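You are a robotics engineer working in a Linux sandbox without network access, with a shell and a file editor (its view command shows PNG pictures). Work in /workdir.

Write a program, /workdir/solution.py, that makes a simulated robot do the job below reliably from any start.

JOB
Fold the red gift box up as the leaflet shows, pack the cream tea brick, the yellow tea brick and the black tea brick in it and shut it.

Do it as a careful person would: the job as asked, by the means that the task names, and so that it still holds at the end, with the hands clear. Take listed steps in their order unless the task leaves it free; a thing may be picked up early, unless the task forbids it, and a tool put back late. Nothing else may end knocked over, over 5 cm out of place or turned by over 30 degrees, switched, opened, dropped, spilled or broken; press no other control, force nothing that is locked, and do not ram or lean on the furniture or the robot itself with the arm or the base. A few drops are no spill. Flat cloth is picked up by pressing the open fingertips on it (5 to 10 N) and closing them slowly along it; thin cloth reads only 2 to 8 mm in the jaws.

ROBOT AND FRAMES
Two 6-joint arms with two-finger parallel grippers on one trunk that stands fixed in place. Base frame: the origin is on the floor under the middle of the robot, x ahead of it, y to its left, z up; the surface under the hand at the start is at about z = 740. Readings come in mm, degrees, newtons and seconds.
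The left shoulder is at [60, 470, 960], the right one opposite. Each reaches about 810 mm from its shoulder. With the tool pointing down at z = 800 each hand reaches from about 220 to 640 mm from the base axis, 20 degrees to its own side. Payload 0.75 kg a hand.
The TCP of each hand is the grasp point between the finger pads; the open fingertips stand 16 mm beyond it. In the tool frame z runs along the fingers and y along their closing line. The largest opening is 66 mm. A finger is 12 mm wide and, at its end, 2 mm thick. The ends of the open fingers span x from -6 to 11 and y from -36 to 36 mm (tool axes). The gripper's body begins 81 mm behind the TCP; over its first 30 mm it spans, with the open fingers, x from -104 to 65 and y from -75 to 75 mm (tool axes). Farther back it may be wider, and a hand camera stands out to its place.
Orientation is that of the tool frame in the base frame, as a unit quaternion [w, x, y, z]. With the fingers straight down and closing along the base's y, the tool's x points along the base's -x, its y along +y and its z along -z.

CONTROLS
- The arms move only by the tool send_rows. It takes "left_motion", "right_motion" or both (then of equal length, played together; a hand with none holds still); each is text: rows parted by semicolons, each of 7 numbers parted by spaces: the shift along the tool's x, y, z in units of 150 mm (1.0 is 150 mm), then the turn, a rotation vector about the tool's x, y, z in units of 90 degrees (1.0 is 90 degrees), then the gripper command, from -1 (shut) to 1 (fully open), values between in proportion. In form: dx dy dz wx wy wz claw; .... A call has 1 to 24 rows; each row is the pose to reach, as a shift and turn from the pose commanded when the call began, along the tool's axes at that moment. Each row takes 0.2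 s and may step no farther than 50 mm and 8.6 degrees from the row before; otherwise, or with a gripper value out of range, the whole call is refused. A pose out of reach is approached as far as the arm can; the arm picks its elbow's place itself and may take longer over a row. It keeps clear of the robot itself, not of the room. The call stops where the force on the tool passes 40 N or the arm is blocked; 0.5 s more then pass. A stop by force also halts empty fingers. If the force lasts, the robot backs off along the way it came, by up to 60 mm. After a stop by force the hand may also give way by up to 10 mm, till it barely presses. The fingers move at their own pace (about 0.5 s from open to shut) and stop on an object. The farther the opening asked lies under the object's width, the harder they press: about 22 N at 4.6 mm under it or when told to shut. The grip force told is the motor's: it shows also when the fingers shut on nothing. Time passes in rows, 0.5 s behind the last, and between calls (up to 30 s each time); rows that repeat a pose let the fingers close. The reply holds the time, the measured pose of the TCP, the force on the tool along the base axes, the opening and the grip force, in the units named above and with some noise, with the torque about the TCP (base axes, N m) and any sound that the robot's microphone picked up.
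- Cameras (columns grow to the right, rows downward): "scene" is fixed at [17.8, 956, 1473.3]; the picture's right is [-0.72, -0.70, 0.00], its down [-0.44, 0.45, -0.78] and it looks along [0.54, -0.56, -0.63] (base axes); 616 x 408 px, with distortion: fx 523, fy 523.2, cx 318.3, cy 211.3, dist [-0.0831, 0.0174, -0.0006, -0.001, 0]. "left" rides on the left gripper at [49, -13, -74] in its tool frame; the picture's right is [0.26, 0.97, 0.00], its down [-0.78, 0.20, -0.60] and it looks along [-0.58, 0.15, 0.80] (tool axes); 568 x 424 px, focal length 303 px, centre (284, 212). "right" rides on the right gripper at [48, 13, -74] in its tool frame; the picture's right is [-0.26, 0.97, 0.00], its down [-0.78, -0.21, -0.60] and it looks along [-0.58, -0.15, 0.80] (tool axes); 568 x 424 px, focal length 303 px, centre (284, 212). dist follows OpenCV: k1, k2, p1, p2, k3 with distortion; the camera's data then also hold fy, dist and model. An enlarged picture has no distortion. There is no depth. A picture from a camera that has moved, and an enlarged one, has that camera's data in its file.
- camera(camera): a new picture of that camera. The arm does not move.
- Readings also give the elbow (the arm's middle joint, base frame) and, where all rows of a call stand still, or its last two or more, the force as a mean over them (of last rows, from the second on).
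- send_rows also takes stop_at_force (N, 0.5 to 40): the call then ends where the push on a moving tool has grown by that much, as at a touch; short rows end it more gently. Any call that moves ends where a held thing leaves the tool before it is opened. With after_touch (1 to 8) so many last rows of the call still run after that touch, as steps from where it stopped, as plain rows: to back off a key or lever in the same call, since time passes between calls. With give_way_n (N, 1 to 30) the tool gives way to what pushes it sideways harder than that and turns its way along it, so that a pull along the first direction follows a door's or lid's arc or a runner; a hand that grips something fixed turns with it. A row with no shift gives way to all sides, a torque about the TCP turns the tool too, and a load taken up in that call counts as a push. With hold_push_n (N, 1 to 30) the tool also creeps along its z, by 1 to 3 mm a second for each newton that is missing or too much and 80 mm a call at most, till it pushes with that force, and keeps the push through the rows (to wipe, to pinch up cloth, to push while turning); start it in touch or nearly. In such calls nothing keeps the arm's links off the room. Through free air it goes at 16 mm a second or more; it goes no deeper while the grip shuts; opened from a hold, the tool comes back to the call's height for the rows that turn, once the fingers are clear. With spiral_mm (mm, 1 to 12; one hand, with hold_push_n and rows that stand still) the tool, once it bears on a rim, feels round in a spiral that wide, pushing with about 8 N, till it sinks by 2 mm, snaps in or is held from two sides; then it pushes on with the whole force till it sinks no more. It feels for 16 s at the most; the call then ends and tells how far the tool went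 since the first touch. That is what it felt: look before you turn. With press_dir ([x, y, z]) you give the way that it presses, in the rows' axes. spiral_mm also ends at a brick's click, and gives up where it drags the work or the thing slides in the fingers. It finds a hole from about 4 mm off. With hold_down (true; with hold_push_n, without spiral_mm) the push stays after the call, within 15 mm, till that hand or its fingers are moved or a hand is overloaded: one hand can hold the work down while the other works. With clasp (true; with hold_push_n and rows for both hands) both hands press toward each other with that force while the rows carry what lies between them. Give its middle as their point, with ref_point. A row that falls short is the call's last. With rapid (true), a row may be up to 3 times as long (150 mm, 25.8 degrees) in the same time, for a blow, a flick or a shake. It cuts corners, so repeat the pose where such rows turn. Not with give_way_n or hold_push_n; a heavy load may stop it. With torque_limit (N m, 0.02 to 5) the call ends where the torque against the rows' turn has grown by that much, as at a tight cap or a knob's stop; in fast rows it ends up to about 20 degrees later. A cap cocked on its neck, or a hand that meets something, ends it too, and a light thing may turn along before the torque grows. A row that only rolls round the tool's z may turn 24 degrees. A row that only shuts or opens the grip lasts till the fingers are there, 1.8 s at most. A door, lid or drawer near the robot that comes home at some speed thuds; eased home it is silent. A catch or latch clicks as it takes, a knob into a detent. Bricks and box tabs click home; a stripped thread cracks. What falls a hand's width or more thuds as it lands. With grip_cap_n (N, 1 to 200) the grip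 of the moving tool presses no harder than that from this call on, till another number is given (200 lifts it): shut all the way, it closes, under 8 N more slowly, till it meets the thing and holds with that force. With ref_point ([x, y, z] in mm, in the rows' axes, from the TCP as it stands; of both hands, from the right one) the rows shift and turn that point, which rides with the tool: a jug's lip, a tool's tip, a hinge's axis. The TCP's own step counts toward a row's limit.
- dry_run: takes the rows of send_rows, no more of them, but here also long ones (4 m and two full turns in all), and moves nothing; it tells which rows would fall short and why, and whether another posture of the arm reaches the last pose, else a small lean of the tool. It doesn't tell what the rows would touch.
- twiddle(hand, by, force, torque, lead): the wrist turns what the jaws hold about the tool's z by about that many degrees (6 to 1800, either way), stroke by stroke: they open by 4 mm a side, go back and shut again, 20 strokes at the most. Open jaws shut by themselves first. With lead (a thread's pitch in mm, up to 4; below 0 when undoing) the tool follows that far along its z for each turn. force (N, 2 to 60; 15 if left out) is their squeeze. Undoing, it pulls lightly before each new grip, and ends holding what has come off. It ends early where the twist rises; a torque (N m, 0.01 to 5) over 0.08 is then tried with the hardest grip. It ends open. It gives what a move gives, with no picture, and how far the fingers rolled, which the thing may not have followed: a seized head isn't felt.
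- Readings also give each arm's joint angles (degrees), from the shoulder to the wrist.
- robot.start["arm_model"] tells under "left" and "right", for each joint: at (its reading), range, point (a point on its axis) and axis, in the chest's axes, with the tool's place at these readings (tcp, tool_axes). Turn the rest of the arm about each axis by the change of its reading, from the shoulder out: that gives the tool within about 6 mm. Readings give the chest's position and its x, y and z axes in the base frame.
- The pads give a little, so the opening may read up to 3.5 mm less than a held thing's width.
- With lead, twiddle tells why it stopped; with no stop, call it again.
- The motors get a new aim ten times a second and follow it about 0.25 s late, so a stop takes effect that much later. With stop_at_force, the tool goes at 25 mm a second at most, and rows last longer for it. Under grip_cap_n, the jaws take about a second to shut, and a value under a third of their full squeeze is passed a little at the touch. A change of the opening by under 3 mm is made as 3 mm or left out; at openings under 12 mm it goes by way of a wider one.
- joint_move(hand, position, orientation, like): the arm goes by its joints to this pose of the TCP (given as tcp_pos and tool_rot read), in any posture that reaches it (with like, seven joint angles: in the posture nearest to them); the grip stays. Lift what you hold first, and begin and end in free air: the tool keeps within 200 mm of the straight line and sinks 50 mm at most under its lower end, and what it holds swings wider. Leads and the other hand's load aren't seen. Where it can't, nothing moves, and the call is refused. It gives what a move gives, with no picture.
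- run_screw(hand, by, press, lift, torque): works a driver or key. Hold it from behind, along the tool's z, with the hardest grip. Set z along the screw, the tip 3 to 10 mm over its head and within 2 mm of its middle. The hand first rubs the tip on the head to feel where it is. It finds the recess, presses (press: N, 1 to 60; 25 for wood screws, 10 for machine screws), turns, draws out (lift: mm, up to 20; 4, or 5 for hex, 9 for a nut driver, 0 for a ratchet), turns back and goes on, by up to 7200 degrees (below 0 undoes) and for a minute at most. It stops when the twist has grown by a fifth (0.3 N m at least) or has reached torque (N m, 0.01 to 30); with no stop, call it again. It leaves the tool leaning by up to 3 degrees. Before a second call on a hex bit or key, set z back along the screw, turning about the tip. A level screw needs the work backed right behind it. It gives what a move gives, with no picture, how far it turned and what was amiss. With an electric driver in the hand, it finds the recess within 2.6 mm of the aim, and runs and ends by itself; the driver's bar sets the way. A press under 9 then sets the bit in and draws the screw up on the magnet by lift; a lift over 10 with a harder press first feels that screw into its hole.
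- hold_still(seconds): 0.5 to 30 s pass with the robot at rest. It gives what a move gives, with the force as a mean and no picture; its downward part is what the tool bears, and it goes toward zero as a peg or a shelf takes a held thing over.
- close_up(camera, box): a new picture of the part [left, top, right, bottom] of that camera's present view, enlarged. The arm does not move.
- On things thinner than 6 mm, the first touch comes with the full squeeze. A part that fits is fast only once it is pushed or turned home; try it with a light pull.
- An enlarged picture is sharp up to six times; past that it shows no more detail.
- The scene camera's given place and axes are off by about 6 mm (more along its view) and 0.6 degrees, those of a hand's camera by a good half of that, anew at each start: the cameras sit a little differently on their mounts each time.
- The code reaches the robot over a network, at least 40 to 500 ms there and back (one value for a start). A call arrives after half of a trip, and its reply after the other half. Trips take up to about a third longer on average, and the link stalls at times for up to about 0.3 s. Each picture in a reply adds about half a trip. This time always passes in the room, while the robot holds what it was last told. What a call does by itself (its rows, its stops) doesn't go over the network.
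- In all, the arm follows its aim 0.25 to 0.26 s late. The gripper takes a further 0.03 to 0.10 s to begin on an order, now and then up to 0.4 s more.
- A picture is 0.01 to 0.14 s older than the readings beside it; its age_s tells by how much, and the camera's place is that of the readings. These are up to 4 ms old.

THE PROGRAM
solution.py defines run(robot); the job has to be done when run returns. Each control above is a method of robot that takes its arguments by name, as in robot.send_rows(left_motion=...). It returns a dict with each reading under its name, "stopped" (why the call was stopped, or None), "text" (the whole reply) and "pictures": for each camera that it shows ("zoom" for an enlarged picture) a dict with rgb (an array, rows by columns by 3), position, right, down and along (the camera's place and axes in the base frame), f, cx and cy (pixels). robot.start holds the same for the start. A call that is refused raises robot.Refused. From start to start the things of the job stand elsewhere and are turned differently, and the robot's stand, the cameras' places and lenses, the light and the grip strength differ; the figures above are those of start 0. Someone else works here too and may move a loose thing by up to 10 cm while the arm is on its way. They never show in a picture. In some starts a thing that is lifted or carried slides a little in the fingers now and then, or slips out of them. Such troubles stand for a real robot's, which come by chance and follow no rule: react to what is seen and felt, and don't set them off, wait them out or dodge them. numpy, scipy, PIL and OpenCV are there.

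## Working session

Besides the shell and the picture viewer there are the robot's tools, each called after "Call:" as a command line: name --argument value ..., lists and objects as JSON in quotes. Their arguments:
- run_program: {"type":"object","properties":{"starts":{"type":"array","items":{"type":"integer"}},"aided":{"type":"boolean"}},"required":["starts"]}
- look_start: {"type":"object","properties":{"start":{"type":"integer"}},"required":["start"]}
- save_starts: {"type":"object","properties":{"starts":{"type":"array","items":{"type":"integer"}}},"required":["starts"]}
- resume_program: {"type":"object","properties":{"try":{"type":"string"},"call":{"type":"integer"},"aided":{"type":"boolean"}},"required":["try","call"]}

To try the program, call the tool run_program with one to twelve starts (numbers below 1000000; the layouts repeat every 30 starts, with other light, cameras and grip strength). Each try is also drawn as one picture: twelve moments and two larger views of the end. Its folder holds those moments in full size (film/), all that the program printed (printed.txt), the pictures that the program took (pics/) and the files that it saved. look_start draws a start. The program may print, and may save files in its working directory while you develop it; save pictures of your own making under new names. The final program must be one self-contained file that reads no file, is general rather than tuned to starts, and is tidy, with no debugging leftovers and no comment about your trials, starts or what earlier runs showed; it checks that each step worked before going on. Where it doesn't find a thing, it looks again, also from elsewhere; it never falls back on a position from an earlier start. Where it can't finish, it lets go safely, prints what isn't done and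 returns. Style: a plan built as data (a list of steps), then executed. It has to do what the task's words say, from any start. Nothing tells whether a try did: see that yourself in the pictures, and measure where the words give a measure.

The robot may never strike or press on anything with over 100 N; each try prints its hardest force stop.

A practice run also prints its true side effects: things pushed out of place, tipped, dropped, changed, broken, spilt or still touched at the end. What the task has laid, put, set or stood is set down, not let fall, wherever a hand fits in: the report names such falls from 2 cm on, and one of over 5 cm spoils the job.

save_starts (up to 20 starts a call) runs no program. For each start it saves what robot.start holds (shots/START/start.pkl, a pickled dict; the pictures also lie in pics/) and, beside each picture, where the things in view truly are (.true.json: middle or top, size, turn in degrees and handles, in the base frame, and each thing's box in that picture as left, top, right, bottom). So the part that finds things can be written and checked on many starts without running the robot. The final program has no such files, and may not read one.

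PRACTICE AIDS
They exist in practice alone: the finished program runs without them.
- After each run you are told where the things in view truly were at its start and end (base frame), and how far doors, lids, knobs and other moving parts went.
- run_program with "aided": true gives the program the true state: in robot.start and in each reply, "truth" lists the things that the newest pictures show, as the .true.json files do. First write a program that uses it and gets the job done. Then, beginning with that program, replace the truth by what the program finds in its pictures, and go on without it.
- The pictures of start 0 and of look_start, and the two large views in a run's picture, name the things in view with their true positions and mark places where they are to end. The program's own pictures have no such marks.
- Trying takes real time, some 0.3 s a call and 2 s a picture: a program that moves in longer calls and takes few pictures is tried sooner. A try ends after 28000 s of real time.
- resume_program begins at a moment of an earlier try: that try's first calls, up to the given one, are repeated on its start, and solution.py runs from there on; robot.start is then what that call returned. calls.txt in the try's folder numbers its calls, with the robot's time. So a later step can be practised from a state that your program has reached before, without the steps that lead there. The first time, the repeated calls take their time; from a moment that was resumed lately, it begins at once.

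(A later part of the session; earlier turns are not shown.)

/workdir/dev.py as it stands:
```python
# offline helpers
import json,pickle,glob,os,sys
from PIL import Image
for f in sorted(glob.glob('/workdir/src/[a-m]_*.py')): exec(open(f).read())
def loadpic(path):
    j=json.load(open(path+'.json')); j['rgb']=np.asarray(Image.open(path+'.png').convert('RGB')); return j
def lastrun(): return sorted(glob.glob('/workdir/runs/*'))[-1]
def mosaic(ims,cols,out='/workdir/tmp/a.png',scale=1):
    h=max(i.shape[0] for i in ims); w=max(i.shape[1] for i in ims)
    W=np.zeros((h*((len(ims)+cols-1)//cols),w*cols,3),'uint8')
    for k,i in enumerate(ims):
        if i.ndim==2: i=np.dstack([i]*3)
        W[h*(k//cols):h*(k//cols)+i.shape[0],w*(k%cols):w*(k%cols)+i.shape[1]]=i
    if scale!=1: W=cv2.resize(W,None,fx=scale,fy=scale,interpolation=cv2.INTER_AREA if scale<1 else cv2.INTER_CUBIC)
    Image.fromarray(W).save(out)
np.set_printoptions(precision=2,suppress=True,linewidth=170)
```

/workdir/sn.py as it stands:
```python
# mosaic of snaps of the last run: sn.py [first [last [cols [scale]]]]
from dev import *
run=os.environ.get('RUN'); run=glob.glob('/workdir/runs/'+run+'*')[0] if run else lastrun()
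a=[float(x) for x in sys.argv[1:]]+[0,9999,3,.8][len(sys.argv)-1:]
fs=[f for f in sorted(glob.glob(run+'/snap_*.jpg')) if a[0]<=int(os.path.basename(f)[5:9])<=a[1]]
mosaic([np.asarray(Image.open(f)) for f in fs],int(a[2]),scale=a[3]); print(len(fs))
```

Call:
resume_program --try "053_start12" --call 502 --aided true

```text
start 12: the program ran to its end; ended at 1025 s after 136 calls; force stops 0; side effects: none; picture: runs/055_start12/film.png
truly, at the start (base frame, mm): red gift box middle [406.0, 112.0, 741.0], turned 31.0 degrees; tea brick middle [551.0, -61.0, 749.0], turned 58.0 degrees; red gift box inside top [405.0, 113.0, 743.0], turned 31.0 degrees; tea brick middle [279.0, -153.0, 749.0], turned 10.0 degrees; tea brick middle [368.0, -188.0, 749.0], turned 105.0 degrees; red gift box back wall middle [363.0, 185.0, 741.0], turned to -0.0 degrees (shut 90.0, open 0.0); red gift box left back ear middle [257.0, 121.0, 741.0], turned to 0.0 degrees (shut 90.0, open 0.0); red gift box left side middle [299.0, 49.0, 741.0], turned to 0.0 degrees (shut 90.0, open 0.0); red gift box lid middle [323.0, 253.0, 741.0], turned to -0.0 degrees (shut 90.0, open 0.0); red gift box left lid wing middle [224.0, 197.0, 741.0], turned to 0.0 degrees (shut 90.0, open 0.0); red gift box left front ear middle [343.0, -26.0, 741.0], turned to -0.0 degrees (shut 90.0, open 0.0); red gift box front wall middle [449.0, 39.0, 741.0], turned to -0.0 degrees (shut 90.0, open 0.0); red gift box lid flap middle [285.0, 317.0, 741.0], turned to 0.0 degrees (shut 90.0, open 0.0); red gift box right back ear middle [470.0, 247.0, 741.0], turned to 0.0 degrees (shut 90.0, open 0.0); red gift box right lid wing middle [419.0, 313.0, 741.0], turned to 0.0 degrees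 (shut 90.0, open 0.0); red gift box wall top middle [462.0, 17.0, 741.0], turned to -0.0 degrees (shut 90.0, open 0.0)
truly, at the end (base frame, mm): red gift box middle [415.0, -70.0, 741.0], turned -1.0 degrees; tea brick middle [466.0, -69.0, 752.0], turned 0.0 degrees; red gift box wall top middle [414.0, -129.0, 786.0], turned to 91.1 degrees (shut 90.0, open 0.0); red gift box front wall middle [414.0, -132.0, 764.0], turned to 89.4 degrees (shut 90.0, open 0.0); red gift box left side middle [313.0, -69.0, 764.0], turned to 90.3 degrees (shut 90.0, open 0.0); red gift box lid flap middle [415.0, -13.0, 900.0], turned to 39.5 degrees (shut 90.0, open 0.0); red gift box left lid wing middle [319.0, -6.0, 833.0], turned to 92.4 degrees (shut 90.0, open 0.0); red gift box lid middle [416.0, 10.0, 833.0], turned to 47.7 degrees (shut 90.0, open 0.0); red gift box left back ear middle [339.0, -13.0, 764.0], turned to 93.4 degrees (shut 90.0, open 0.0); red gift box right side middle [516.0, -71.0, 764.0], turned to 89.6 degrees (shut 90.0, open 0.0); red gift box back wall middle [416.0, 5.0, 759.0], turned to 51.7 degrees (shut 90.0, open 0.0); samples carton middle [708.0, -311.0, 815.0], turned -88.0 degrees; lid core middle [255.0, -680.0, 758.0], turned -84.0 degrees; leaflet middle [700.0, 476.0, 873.0], turned -91.0 degrees
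truly, parts that move: red gift box back wall turns from 90 (shut) to 0 (open) degrees: -0 at the start, -0.9 to 90.8 on the way, 51.7 at the end; red gift box left back ear turns from 90 (shut) to 0 (open) degrees: 0 at the start, 0 to 172 on the way, 93.4 at the end; red gift box left side turns from 90 (shut) to 0 (open) degrees: 0 at the start, 0 to 91.7 on the way, 90.3 at the end; red gift box lid turns from 90 (shut) to 0 (open) degrees: -0 at the start, -0 to 86.2 on the way, 47.7 at the end; red gift box left lid wing turns from 90 (shut) to 0 (open) degrees: 0 at the start, 0 to 172 on the way, 92.4 at the end; red gift box left front ear turns from 90 (shut) to 0 (open) degrees: -0 at the start, -0 to 89.6 on the way, 89.6 at the end; red gift box front wall turns from 90 (shut) to 0 (open) degrees: -0 at the start, -0 to 90.6 on the way, 89.4 at the end; red gift box lid flap turns from 90 (shut) to 0 (open) degrees: 0 at the start, 0 to 98.1 on the way, 39.5 at the end
20.8 24.7 87. ] w 60.6 F [-8.  9.  6.] g 0.7 | [412, -65] t0 back=91 lid=42
checkpoint upright call 611
  alone l [20.8 64.9 40.1] [20.6 24.8 85.5] w 60.6 F [-7.  9.  5.] g 0.2 | [412, -72] t0 front=89 back=90 lid=39
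   l [21.  64.8 36.7] [21.  17.8 74.9] w 60.6 F [-8.  9.  7.] g 1.4 | [412, -72] t0 back=91 lid=52
[614 991s] vee box [412, -72, 741] 1 tilt 0 front=89 top=91 inner=88 back=90 lid=52 flap=47 rs=89 rbe=93 rw=93 lbe=93 lw=92
checkpoint vee call 614
   look right 16 20 shift [-0.5  0.7 -0.2]
  flap r [-14.5 -53.5 107. ] [-14.5 -53.5 107. ] w 0.0 F [ 1. -1.  6.] g 14.1 | [412, -72] t0 lid=54 flap=50
  flap r [-15.1 -50.8  96.9] [-15.1 -50.8  96.9] w 0.0 F [-7. -9.  4.] g 13.3 | [412, -72] t0 lid=56 flap=70
  flap r [-14.9 -42.9  88.7] [-14.9 -42.9  88.7] w 0.0 F [ -8. -12.   5.] g 13.7 | [412, -72] t0 back=90 lid=57 flap=98
checkpoint pushed call 619
  down r [-14.7 -44.9  78.4] [-14.7 -44.9  78.4] w 0.0 F [ 2. -1.  6.] g 13.9 | [413, -67] t0 lid=64 flap=89
   l [20.9 67.5 33.3] [21.2 20.6 71.7] w 60.6 F [-9. 14.  4.] g 0.7 | [413, -67] t0 
  down r [-13.  -48.3  62.3] [-13.  -48.3  62.3] w 0.0 F [ 3. -3.  5.] g 13.4 | [413, -67] t0 lid=70 flap=93
   l [21.5 66.9 29.8] [21.7 17.4 65.3] w 60.9 F [-11.  14.   7.] g 1.8 | [413, -67] t0 
  down r [-11.7 -51.5  54. ] [-11.7 -51.5  54. ] w 0.0 F [ 3. -3.  6.] g 14.0 | [414, -69] t0 back=91 flap=94
   l [23.3 65.7 32.6] [23.  14.6 64.1] w 60.0 F [-13.  17.   9.] g 0.2 | [414, -69] t0 
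[623 1000s] in box [414, -69, 741] 0 tilt 0 front=89 top=91 inner=88 back=90 lid=70 flap=93 rs=89 rbe=93 rw=93 ls=90 lbe=93 lw=92
checkpoint in call 623
  alone l [21.3 64.8 28.3] [21.4 13.2 60. ] w 60.6 F [-5.  9.  6.] g 0.1 | [414, -69] t0 lid=75 flap=52
  8 l [20.4 66.2 22.2] [20.4 13.  51.8] w 60.9 F [-10.  10.   7.] g 1.3 | [414, -69] t0 lid=84 flap=42
  12 l [20.5 66.1 21.2] [20.3 12.4 49.8] w 60.9 F [-10.  13.  13.] g 1.2 | [414, -69] t0 lid=86 flap=29
  18 l [20.8 66.  20.9] [20.5 12.1 49.3] w 60.9 F [-13.  15.  18.] g 1.3 | [414, -69] t0 flap=22 lbe=95
  0 l [21.7 64.2 22.9] [21.2 10.9 51.2] w 60.3 F [-12.  13.   5.] g 0.0 | [415, -70] t0 flap=34 rbe=96 lbe=96
  8 l [21.3 68.2 30.5] [20.7 15.  58.8] w 60.3 F [ 12. -12.  -4.] g 0.3 | [415, -70] t0 back=88 lid=78 flap=39 rbe=94 lbe=94
  50 l [20.8 89.6 69.7] [20.6 36.3 97.9] w 60.3 F [ 11. -12.  -4.] g 0.2 | [415, -70] t0 back=71 lid=59 rbe=92
[638 1025s] end box [415, -70, 741] -1 tilt 0 front=89 top=91 inner=88 back=51 lid=47 flap=39 rs=89 rw=93 ls=90 lbe=93 lw=92
```

```bash
cd /workdir; grep -v "^w \|look\|  set" runs/055_start12/printed.txt | head -34 | cut -c1-170; python3 sn.py 590 9999 3 0.75
```

```text
[503 803s] pre box [414, -60, 742] 1 tilt 0 front=89 top=80 inner=98 lid=5 rs=89 rw=93 ls=90 lfe=89 lbe=93 lw=92
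  under l [  0.2 249.1   0.4] [  0.  228.9  14.5] w 24.6 F [-8.  5.  6.] g 0.0 | [414, -60] t0 front=89 top=80 lid=5 rs=90 rbe=94 rw=94 ls=90 lfe=90 lbe=93 lw=92
hold ((0, 150, 1), 270, 35, 0, 47, 19, 9, 37)
  held l [  1.  247.6   0.1] [  0.9 227.4  14.2] w 24.6 F [-2.  3.  3.] g 0.7 | [414, -60] t4 inner=99 flap=15
  f0 f[-3.  4.] lag[-2.  3.] l [  0.5 244.3  14.1] [  0.6 223.6  28.5] w 25.2 F [ -0.   2. -12.] g 2.2 | [414, -60] t4 flap=37
  f0 f[-5.  6.] lag[-1.  1.] l [  0.4 243.4  15.6] [  0.4 222.8  30. ] w 25.2 F [  1.   3. -12.] g 2.0 | [414, -60] t4 flap=40
  f5 f[-8.  4.] lag[-2. -0.] l [  0.1 228.7  27.5] [  0.2 208.   41.9] w 25.2 F [-3.  7. -6.] g 2.2 | [414, -60] t4 flap=72
  f10 f[-10.   0.] lag[ 1. -1.] l [  0.3 215.8  29.3] [  0.1 195.5  43.6] w 24.9 F [-9. 10.  4.] g 1.6 | [414, -60] t4 flap=98
  rest l [  0.3 257.2  68.1] [  0.2 237.3  82. ] w 24.3 F [ 8. -4. -6.] g 0.2 | [414, -62] t0 flap=48
[520 831s] flap box [414, -62, 742] 1 tilt 0 front=89 top=80 inner=98 back=0 lid=5 flap=48 rs=89 rbe=93 rw=93 ls=90 lbe=93 lw=92
checkpoint flap call 520
  horn r [-17.5 -49.6  44.4] [-17.5 -49.6  44.4] w 0.0 F [ 2. -1. 13.] g 25.4 | [414, -62] t0 front=91 top=84 inner=95
gap 15.924778339831619
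  under l [ 21.  213.1   8.1] [ 21.  164.9  51. ] w 64.5 F [-8.  5.  4.] g 0.8 | [414, -62] t0 top=87 inner=92 lid=8 rfe=90
   l [ 21.3 147.7 113.7] [ 21.1 106.2 163.1] w 64.5 F [-1.  3. -4.] g 0.2 | [414, -62] t1 top=90 inner=89 lid=26
   l [ 20.3  35.5 134. ] [ 20.   -5.9 183.5] w 64.5 F [-10.  11.   2.] g 0.4 | [414, -62] t0 back=86 lid=23
   l [ 21.1  -3.3 100.2] [ 20.9 -44.5 149.4] w 64.2 F [-10.  12.   5.] g 0.0 | [414, -62] t0 back=91 lid=50
  rest l [ 19.8 228.1 141.1] [ 19.5 184.7 188.8] w 64.5 F [ 8. -5. -5.] g 0.1 | [414, -65] t0 front=89 lid=19
[547 881s] back box [414, -65, 741] 1 tilt 0 front=89 top=90 inner=88 back=36 lid=18 rs=89 rfe=89 rbe=93 ls=90 lbe=93 lw=92
checkpoint back call 550
[600 971s] packed box [412, -65, 741] 1 tilt 0 front=89 top=90 inner=88 back=36 lid=18 flap=47 rs=89 rfe=89 rw=93 ls=90 lbe=93 lw=92
checkpoint packed call 600
  horn r [-22.2 -51.   45.4] [-22.2 -51.   45.4] w 0.0 F [-0. -2. 14.] g 13.9 | [412, -65] t0 front=91
gap 69.86767629128076
  under l [ 20.3 203.6  44.6] [ 20.2 164.6  90.6] w 60.3 F [-7.  4.  4.] g 0.0 | [412, -65] t0 top=91
   l [ 22.1 128.7  69.4] [ 21.9  89.6 115.4] w 60.3 F [-8.  7.  3.] g 0.1 | [412, -65] t0 inner=88 back=62 lid=25
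   l [20.5 72.5 55.1] [ 20.4  33.5 101.5] w 60.6 F [-10.   8.   4.] g 0.2 | [412, -65] t0 back=86 lid=35
   l [20.7 64.6 41.4] [20.8 24.7 87. ] w 60.6 F [-8.  9.  6.] g 0.7 | [412, -65] t0 back=91 lid=42
checkpoint upright call 611
  alone l [20.8 64.9 40.1] [20.6 24.8 85.5] w 60.6 F [-7.  9.  5.] g 0.2 | [412, -72] t0 front=89 back=90 lid=39
   l [21.  64.8 36.7] [21.  17.8 74.9] w 60.6 F [-8.  9.  7.] g 1.4 | [412, -72] t0 back=91 lid=52
[614 991s] vee box [412, -72, 741] 1 tilt 0 front=89 top=91 inner=88 back=90 lid=52 flap=47 rs=89 rbe=93 rw=93 lbe=93 lw=92
checkpoint vee call 614
  flap r [-14.5 -53.5 107. ] [-14.5 -53.5 107. ] w 0.0 F [ 1. -1.  6.] g 14.1 | [412, -72] t0 lid=54 flap=50
5
```

View /workdir/tmp/a.png

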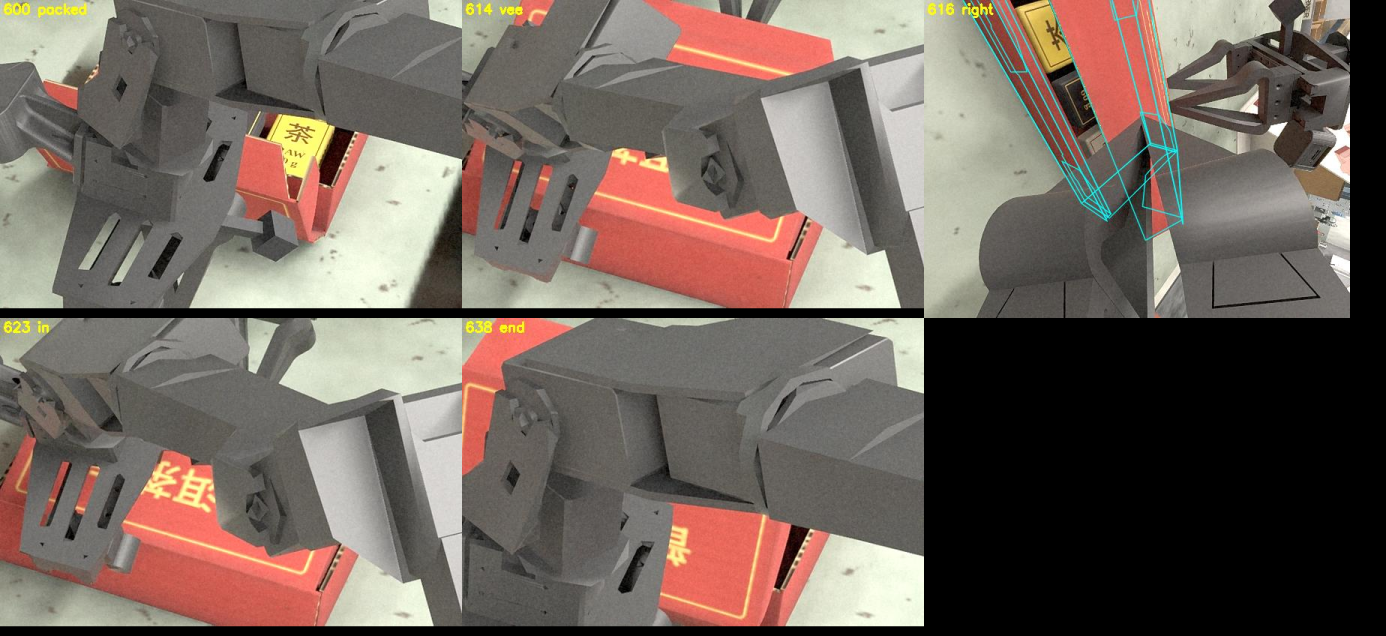

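```bash
cd /workdir && ls && wc -l src/*
```

```text
an1.py
an2.py
an3.py
an4.py
an5.py
an6.py
an_g.py
build.sh
dev.py
dv.py
pics
runs
shots
sn.py
solution.py
src
start0
t.sh
tmp
   72 src/a_geom.py
   66 src/b_box.py
   55 src/c_view.py
   83 src/d_fit.py
  100 src/e_arm.py
  187 src/f_belief.py
  185 src/g_rig.py
   77 src/n_dbg.py
  628 src/n_exp.py
   25 src/x_1.py
   11 src/x_2.py
   52 src/x_calib.py
   23 src/x_fric.py
 1564 total
```

```bash
cd /workdir && cat src/a_geom.py src/b_box.py src/c_view.py src/d_fit.py src/e_arm.py
```

```text
import numpy as np
import cv2
from scipy import linalg, ndimage
from scipy.spatial.transform import Rotation

UP = np.array([0.0, 0.0, 1.0])


# ---------------------------------------------------------------- rigid poses

def unit(v):
    v = np.asarray(v, float)
    return v / np.linalg.norm(v)


def rot(axis, degrees):
    return cv2.Rodrigues(unit(axis) * np.radians(degrees))[0]


def pose(R=None, p=(0, 0, 0)):
    T = np.eye(4)
    if R is not None:
        T[:3, :3] = R
    T[:3, 3] = p
    return T


def inv(T):
    return pose(T[:3, :3].T, -T[:3, :3].T @ T[:3, 3])


def apply(T, points):
    return np.asarray(points, float) @ T[:3, :3].T + T[:3, 3]


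def about(point, axis, degrees):
    """The motion that turns about the line through point along axis."""
    R, point = rot(axis, degrees), np.asarray(point, float)
    return pose(R, point - R @ point)


def twist(x):
    """A small motion from a shift (mm) and a rotation vector (degrees)."""
    return pose(cv2.Rodrigues(np.radians(x[3:6]))[0], x[:3])


def untwist(T):
    return np.r_[T[:3, 3], np.degrees(Rotation.from_matrix(T[:3, :3]).as_rotvec())]


def blend(A, B, s):
    turn = Rotation.from_matrix(A[:3, :3].T @ B[:3, :3]).as_rotvec()
    return pose(A[:3, :3] @ Rotation.from_rotvec(s * turn).as_matrix(), (1 - s) * A[:3, 3] + s * B[:3, 3])


def axes(z, y):
    """Tool axes with the fingers along z that close, as nearly as may be, along y."""
    z = unit(z)
    x = unit(np.cross(y, z))
    return np.column_stack([x, np.cross(z, x), z])


def flat(x, y, yaw, z=0.0):
    return pose(rot(UP, yaw), (x, y, z))


def yaw_of(T):
    return float(np.degrees(np.arctan2(T[1, 0], T[0, 0])))


def wrap(degrees):
    return (degrees + 180.0) % 360.0 - 180.0


# ---------------------------------------------------------------- the box
# Box frame: origin on the table under the floor's middle, x to the right side, y to the lid.

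CARD = 3.0
MID = CARD / 2


class Panel:
    """A flat piece of the blank; it turns upward about its crease, which is its outline's last edge."""

    def __init__(self, parent, outline, creases=()):
        self.parent = parent
        self.outline = np.array(outline, float)
        a, b = self.outline[-1], self.outline[0]
        self.pivot = np.r_[(a + b) / 2, MID]
        along = unit(np.r_[b - a, 0])
        out = np.cross(UP, along)
        self.out = out * np.sign(out[:2] @ (self.outline.mean(0) - a))
        self.axis = np.cross(self.out, UP)
        self.length = float(((self.outline - a) @ self.out[:2]).max())
        self.creases = set(creases) | {len(outline) - 1}


def both_halves(half):
    return half + [(-x, y) for x, y in reversed(half)]


def make_panels():
    panels = {
        "floor": Panel(None, both_halves([(101.5, -61.5), (101.5, 61.5)]), (0, 1, 2)),
        "front": Panel("floor", both_halves([(102.2, -61.5), (102.2, -106.5)]), (1,)),
        "top": Panel("front", both_halves([(98.6, -106.5), (98.5, -113.3)]), (1,)),
        "inner": Panel("top", both_halves([(98.5, -113.3), (95.7, -156.8), (73, -156.8), (71.3, -159.8),
                                           (40.2, -159.8), (38.5, -156.8)])),
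        "back": Panel("floor", both_halves([(101, 61.5), (101, 106.5)]), (1,)),
        "lid": Panel("back", both_halves([(97.3, 106.5), (97.3, 219.5)]), (0, 1, 2)),
        "flap": Panel("lid", both_halves([(91.6, 219.5), (80.5, 255.7)])),
    }
    for name, s in (("right", 1), ("left", -1)):
        def mirrored(points):
            return [(s * x, y) for x, y in points]
        panels[name + " side"] = Panel(
            "floor", mirrored([(101.5, -58.2), (146, -58.2), (146, 58.2), (101.5, 58.2)]), (0, 2))
        panels[name + " front ear"] = Panel(
            name + " side", mirrored([(104.6, -58.2), (104.6, -117.1), (134.4, -117.1), (144.2, -97.2), (144.2, -58.2)]))
        panels[name + " back ear"] = Panel(
            name + " side", mirrored([(104.6, 58.2), (104.6, 110), (134.4, 110), (144.2, 90.2), (144.2, 58.2)]))
        panels[name + " wing"] = Panel(
            "lid", mirrored([(97.3, 112.6), (102.7, 112.8), (112.4, 119), (121.8, 131), (133.6, 152.3),
                             (133.6, 197.5), (97.3, 212.8)]))
    return panels


PANELS = make_panels()
SLOTS = [np.array([(s * 37.4, -53), (s * 74.2, -53), (s * 74.2, -57.3), (s * 37.4, -57.3)]) for s in (1, -1)]


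def panel_poses(angles):
    """For each panel, the motion from its place in the flat blank to its place at these fold angles."""
    poses = {}
    for name, panel in PANELS.items():
        poses[name] = np.eye(4) if panel.parent is None else \
            poses[panel.parent] @ about(panel.pivot, panel.axis, angles.get(name, 0.0))
    return poses


# ---------------------------------------------------------------- pictures

class View:
    """One picture with its lens; `read` is the camera's pose as the robot gives it."""

    def __init__(self, name, picture):
        self.name = name
        self.rgb = np.asarray(picture["rgb"])[..., :3]
        given = np.column_stack([picture["right"], picture["down"], picture["along"]])
        left, _, right = np.linalg.svd(given)
        self.read = pose(left @ right, picture["position"])
        self.f = np.array([picture["f"], picture.get("fy", picture["f"])], float)
        self.centre = np.array([picture["cx"], picture["cy"]], float) - 0.5
        self.dist = picture.get("dist")
        self.height, self.width = self.rgb.shape[:2]
        self.hidden = np.zeros((self.height, self.width), bool)
        smooth = cv2.GaussianBlur(self.rgb.astype(np.float32), (0, 0), 0.8)
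        self.smooth = smooth
        self.redness = smooth[..., 0] - (smooth[..., 1] + smooth[..., 2]) / 2
        self.red_share = self.redness / (smooth[..., 0] + 8)

    def project(self, points):
        """Pixels of points that are given in the camera's frame."""
        xy = points[..., :2] / np.maximum(points[..., 2:], 1.0)
        if self.dist is not None:
            k1, k2, p1, p2, k3 = self.dist
            x, y = xy[..., 0], xy[..., 1]
            r2 = np.minimum(x * x + y * y, 1.5)
            gain = 1 + r2 * (k1 + r2 * (k2 + r2 * k3))
            xy = np.stack([x * gain + 2 * p1 * x * y + p2 * (r2 + 2 * x * x),
                           y * gain + p1 * (r2 + 2 * y * y) + 2 * p2 * x * y], -1)
        return xy * self.f + self.centre

    def shows(self, pixels, margin=2):
        x, y = pixels[..., 0], pixels[..., 1]
        inside = (x >= margin) & (x < self.width - 1 - margin) & (y >= margin) & (y < self.height - 1 - margin)
        return inside & ~self.hidden[np.clip(y, 0, self.height - 1).astype(int), np.clip(x, 0, self.width - 1).astype(int)]

    @staticmethod
    def sample(image, pixels):
        return ndimage.map_coordinates(image, [pixels[..., 1], pixels[..., 0]], order=1, mode="nearest")

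    def hide(self, camera, hulls, margin=5):
        """Marks what these convex bodies cover."""
        mask = np.zeros(self.hidden.shape, np.uint8)
        for hull in hulls:
            seen = apply(inv(camera), hull)
            near, far = seen[seen[:, 2] < 8], seen[seen[:, 2] >= 8]
            cuts = [a + (b - a) * (8 - a[2]) / (b[2] - a[2]) for a in near for b in far]
            if len(far):
                pixels = np.clip(self.project(np.vstack([far] + cuts)), -20000, 20000)
                cv2.fillConvexPoly(mask, cv2.convexHull(np.int32(pixels)), 1)
        self.hidden |= cv2.dilate(mask, np.ones((2 * margin + 1,) * 2, np.uint8)) > 0


# ---------------------------------------------------------------- fitting the box to pictures

def make_rim(spacing=4.0):
    """Points along the cut edges of the blank, with each edge's outward normal and its panel."""
    points, normals, owners = [], [], []
    for index, panel in enumerate(PANELS.values()):
        ring = panel.outline
        sense = np.sign(np.sum(ring[:, 0] * np.roll(ring[:, 1], -1) - ring[:, 1] * np.roll(ring[:, 0], -1)))
        for k, a in enumerate(ring):
            edge = ring[(k + 1) % len(ring)] - a
            count = int(np.linalg.norm(edge) / spacing)
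            if k in panel.creases:
                continue
            for s in (np.arange(count) + 0.5) / max(count, 1):
                points.append(np.r_[a + s * edge, MID])
                normals.append(sense * unit([edge[1], -edge[0], 0]))
                owners.append(index)
    return np.array(points), np.array(normals), np.array(owners)


RIM, RIM_NORMAL, RIM_OWNER = make_rim()


def inside_outline(outline, xy):
    a, b = outline, np.roll(outline, -1, 0)
    x, y = xy[..., :1], xy[..., 1:2]
    rise = np.where(b[:, 1] == a[:, 1], 1e-9, b[:, 1] - a[:, 1])
    crossed = ((a[:, 1] > y) != (b[:, 1] > y)) & (x < a[:, 0] + (y - a[:, 1]) * (b[:, 0] - a[:, 0]) / rise)
    return crossed.sum(-1) % 2 == 1


def first_hit(poses, eye, targets, skip):
    """How far along the rays from eye to targets (1 is at the target) a panel other than `skip` is met."""
    nearest = np.full(len(targets), np.inf)
    for index, (name, panel) in enumerate(PANELS.items()):
        back = inv(poses[name])
        start, ray = apply(back, eye), (targets - eye) @ back[:3, :3].T
        face = MID + MID * np.sign(start[2] - MID)
        s = (face - start[2]) / np.where(np.abs(ray[:, 2]) < 1e-9, 1e-9, ray[:, 2])
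        hit = (s > 0) & (skip != index) & inside_outline(panel.outline, start[:2] + s[:, None] * ray[:, :2])
        nearest = np.where(hit, np.minimum(nearest, s), nearest)
    return nearest


def place_points(poses, points, owners):
    stack = np.array(list(poses.values()))[owners]
    return np.einsum("nij,nj->ni", stack[:, :3, :3], points) + stack[:, :3, 3]


def match_rim(view, camera, angles, reach):
    """Finds, near each rim point that the camera (a pose in the box frame) sees, where the red face ends."""
    poses, eye, back = panel_poses(angles), camera[:3, 3], inv(camera)
    stack = np.array(list(poses.values()))[RIM_OWNER]
    sight = eye - place_points(poses, RIM, RIM_OWNER)
    facing = np.einsum("ni,ni->n", stack[:, :3, 2], sight) / np.linalg.norm(sight, axis=1)
    points = RIM + np.outer(np.sign(facing), UP) * MID
    placed = place_points(poses, points, RIM_OWNER)
    seen = apply(back, placed)
    pixels = view.project(seen)
    outward = view.project(apply(back, place_points(poses, points + RIM_NORMAL, RIM_OWNER))) - pixels
    along = view.project(apply(back, place_points(poses, points + np.cross(UP, RIM_NORMAL), RIM_OWNER))) - pixels
    normal = np.c_[along[:, 1], -along[:, 0]] / (np.linalg.norm(along, axis=1, keepdims=True) + 1e-9)
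    normal *= np.sign(np.sum(normal * outward, 1, keepdims=True))
    keep = (seen[:, 2] > 30) & (np.abs(facing) > 0.12) & view.shows(pixels)
    keep &= first_hit(poses, eye, placed, RIM_OWNER) > 0.99
    index = np.flatnonzero(keep)
    steps = np.arange(-reach - 1.0, reach + 1.01, 0.5)
    line = pixels[index, None] + steps[:, None] * normal[index, None]
    profile = view.sample(view.redness, line)
    fall = (profile[:, :-4] - profile[:, 4:]) / (np.maximum(profile[:, :-4], 0) + 12)
    fall *= view.shows(line[:, 2:-2]) & (view.sample(view.red_share, line[:, :-4]) > 0.25)
    slope = (profile[:, 1:-3] - profile[:, 3:-1]) * (fall > 0.12)
    steps = steps[2:-2]
    best = np.argmax(slope * np.exp(-0.5 * (steps / reach) ** 2), 1)
    rows = np.arange(len(index))
    inner = np.clip(best, 1, len(steps) - 2)
    low, mid, high = (slope[rows, inner + k] for k in (-1, 0, 1))
    offset = steps[best] + 0.5 * np.clip(0.5 * (low - high) / np.minimum(low - 2 * mid + high, -1e-6), -1, 1)
    found = (slope[rows, best] > 1.5) & (best == inner)
    sought, index = RIM_OWNER[index], index[found]
    return (points[index], RIM_OWNER[index], normal[index], pixels[index] + offset[found, None] * normal[index]), sought


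# ---------------------------------------------------------------- the arms

HANDS = ("left", "right")
FULL_OPENING = 66.0
JOINTS = [0, 1, 3, 4, 5, 6]
UPPER_ARM, FOREARM, HAND = np.array([59.55, 0, 300.0]), 300.0, 199.7
TOOL_AT_ZERO = np.array([[0.0, 0, 1], [0, 1, 0], [-1, 0, 0]])
TIP = np.array([3.2, 0.0, 16.0])                # the middle between the fingertips, in the tool frame


def from_reading(position, quaternion):
    w, x, y, z = quaternion
    return pose(Rotation.from_quat([x, y, z, w]).as_matrix(), position)


def spin(axis, degrees):
    """A turn about the x (0), y (1) or z (2) axis."""
    c, s = np.cos(np.radians(degrees)), np.sin(np.radians(degrees))
    i, j = (axis + 1) % 3, (axis + 2) % 3
    R = np.eye(3)
    R[i, i], R[i, j], R[j, i], R[j, j] = c, -s, s, c
    return R


def camera_mount(hand):
    side = 1 if hand == "left" else -1
    return pose(spin(2, -90 - 14.88 * side) @ spin(0, 36.6) @ spin(2, 180), (48.55, -12.9 * side, -74.8))


def finger_hull(side, opening):
    """The corners of one finger in the tool frame."""
    rings = [(16, -1.7, 8.1, 0, 2), (-39, -21, 19.5, 5, 26), (-56, -28, 27, 7, 27), (-81, -22, 22, 9, 30)]
    return np.array([(x, side * (opening / 2 + y), z) for z, x0, x1, y0, y1 in rings for x in (x0, x1) for y in (y0, y1)])


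def block(xs, ys, zs):
    return np.array([(x, y, z) for x in xs for y in ys for z in zs], float)


HAND_BLOCKS = [block((-36, 36), (-75, 75), (-112, -81)), block((34, 65), (-28, 28), (-92, -62)),
               block((-135, -75), (-25, 25), (-150, -92)), block((-80, 30), (-32, 32), (-215, -110))]


class Chain:
    """The six joints of one arm."""

    def __init__(self, hand, start):
        model = start["arm_model"][hand]
        self.mirror = -1 if hand == "left" else 1
        self.shoulder = np.add(start["chest position"], model["point"][1])
        self.range = np.array(model["range"])[JOINTS]

    def forward(self, q):
        """The tool's pose, and a point on each joint's axis with its direction."""
        m = self.mirror
        R1 = spin(2, m * q[0])
        R3 = R1 @ spin(1, q[1] + q[2] - 90)
        R4 = R3 @ spin(0, m * q[3])
        R5 = R4 @ spin(1, q[4])
        elbow = self.shoulder + R1 @ spin(1, q[1]) @ UPPER_ARM
        wrist = elbow + FOREARM * R3[:, 0]
        return (pose(R5 @ spin(0, m * q[5]) @ TOOL_AT_ZERO, wrist + HAND * R5[:, 0]),
                np.array([self.shoulder, self.shoulder, elbow, wrist, wrist, wrist]),
                np.array([m * UP, R1[:, 1], R1[:, 1], m * R3[:, 0], R4[:, 1], m * R5[:, 0]]))

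    def inverse(self, T):
        """The joint angles for a pose, elbow up and wrist bent down, and their least distance from a limit."""
        m, upper = self.mirror, np.linalg.norm(UPPER_ARM)
        wrist = T[:3, 3] - HAND * T[:3, 2] - self.shoulder
        far = np.linalg.norm(wrist)
        excess = max(far - upper - FOREARM, 0)
        bend = np.arccos(np.clip((far ** 2 - upper ** 2 - FOREARM ** 2) / (2 * upper * FOREARM), -1, 1))
        lean = np.arctan2(np.hypot(*wrist[:2]), wrist[2]) - np.arctan2(FOREARM * np.sin(bend), upper + FOREARM * np.cos(bend))
        crank = np.arctan2(UPPER_ARM[0], UPPER_ARM[2])
        q = np.degrees([m * np.arctan2(wrist[1], wrist[0]), lean - crank, bend + crank, 0, 0, 0])
        W = (spin(2, m * q[0]) @ spin(1, q[1] + q[2] - 90)).T @ T[:3, :3] @ TOOL_AT_ZERO.T
        q[3:] = np.degrees([m * np.arctan2(W[1, 0], -W[2, 0]), np.arccos(np.clip(W[0, 0], -1, 1)), m * np.arctan2(W[0, 1], W[0, 2])])
        room = min((q - self.range[:, 0]).min(), (self.range[:, 1] - q).min(), np.degrees(bend) - 10 - excess, q[4] - 8)
        return q, float(room)

    def load(self, q):
        """The torque (N m) of the arm's weight on each joint."""
        T, points, directions = self.forward(q)
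        torque = np.zeros(6)
        for middle, weight, joints in (((points[1] + points[2]) / 2, 8.8, 2), ((points[2] + points[3]) / 2, 8.8, 4),
                                       ((points[3] + T[:3, 3]) / 2 - 12 * T[:3, 0], 9.8, 6)):
            lever = middle - points[:joints]
            torque[:joints] += weight * (lever[:, 0] * directions[:joints, 1] - lever[:, 1] * directions[:joints, 0]) / 1000
        return torque

    def hulls(self, q, opening):
        """Convex parts that enclose the arm; the first two are the fingers."""
        T, points, directions = self.forward(q)
        parts = [apply(T, part) for part in [finger_hull(1, opening), finger_hull(-1, opening)] + HAND_BLOCKS]
        for a, b in ((points[1], points[2]), (points[2], points[3])):
            link = pose(axes(b - a, directions[1]), a)
            parts.append(apply(link, block((-45, 45), (-50, 50), (-40, np.linalg.norm(b - a) + 30))))
        return parts
```

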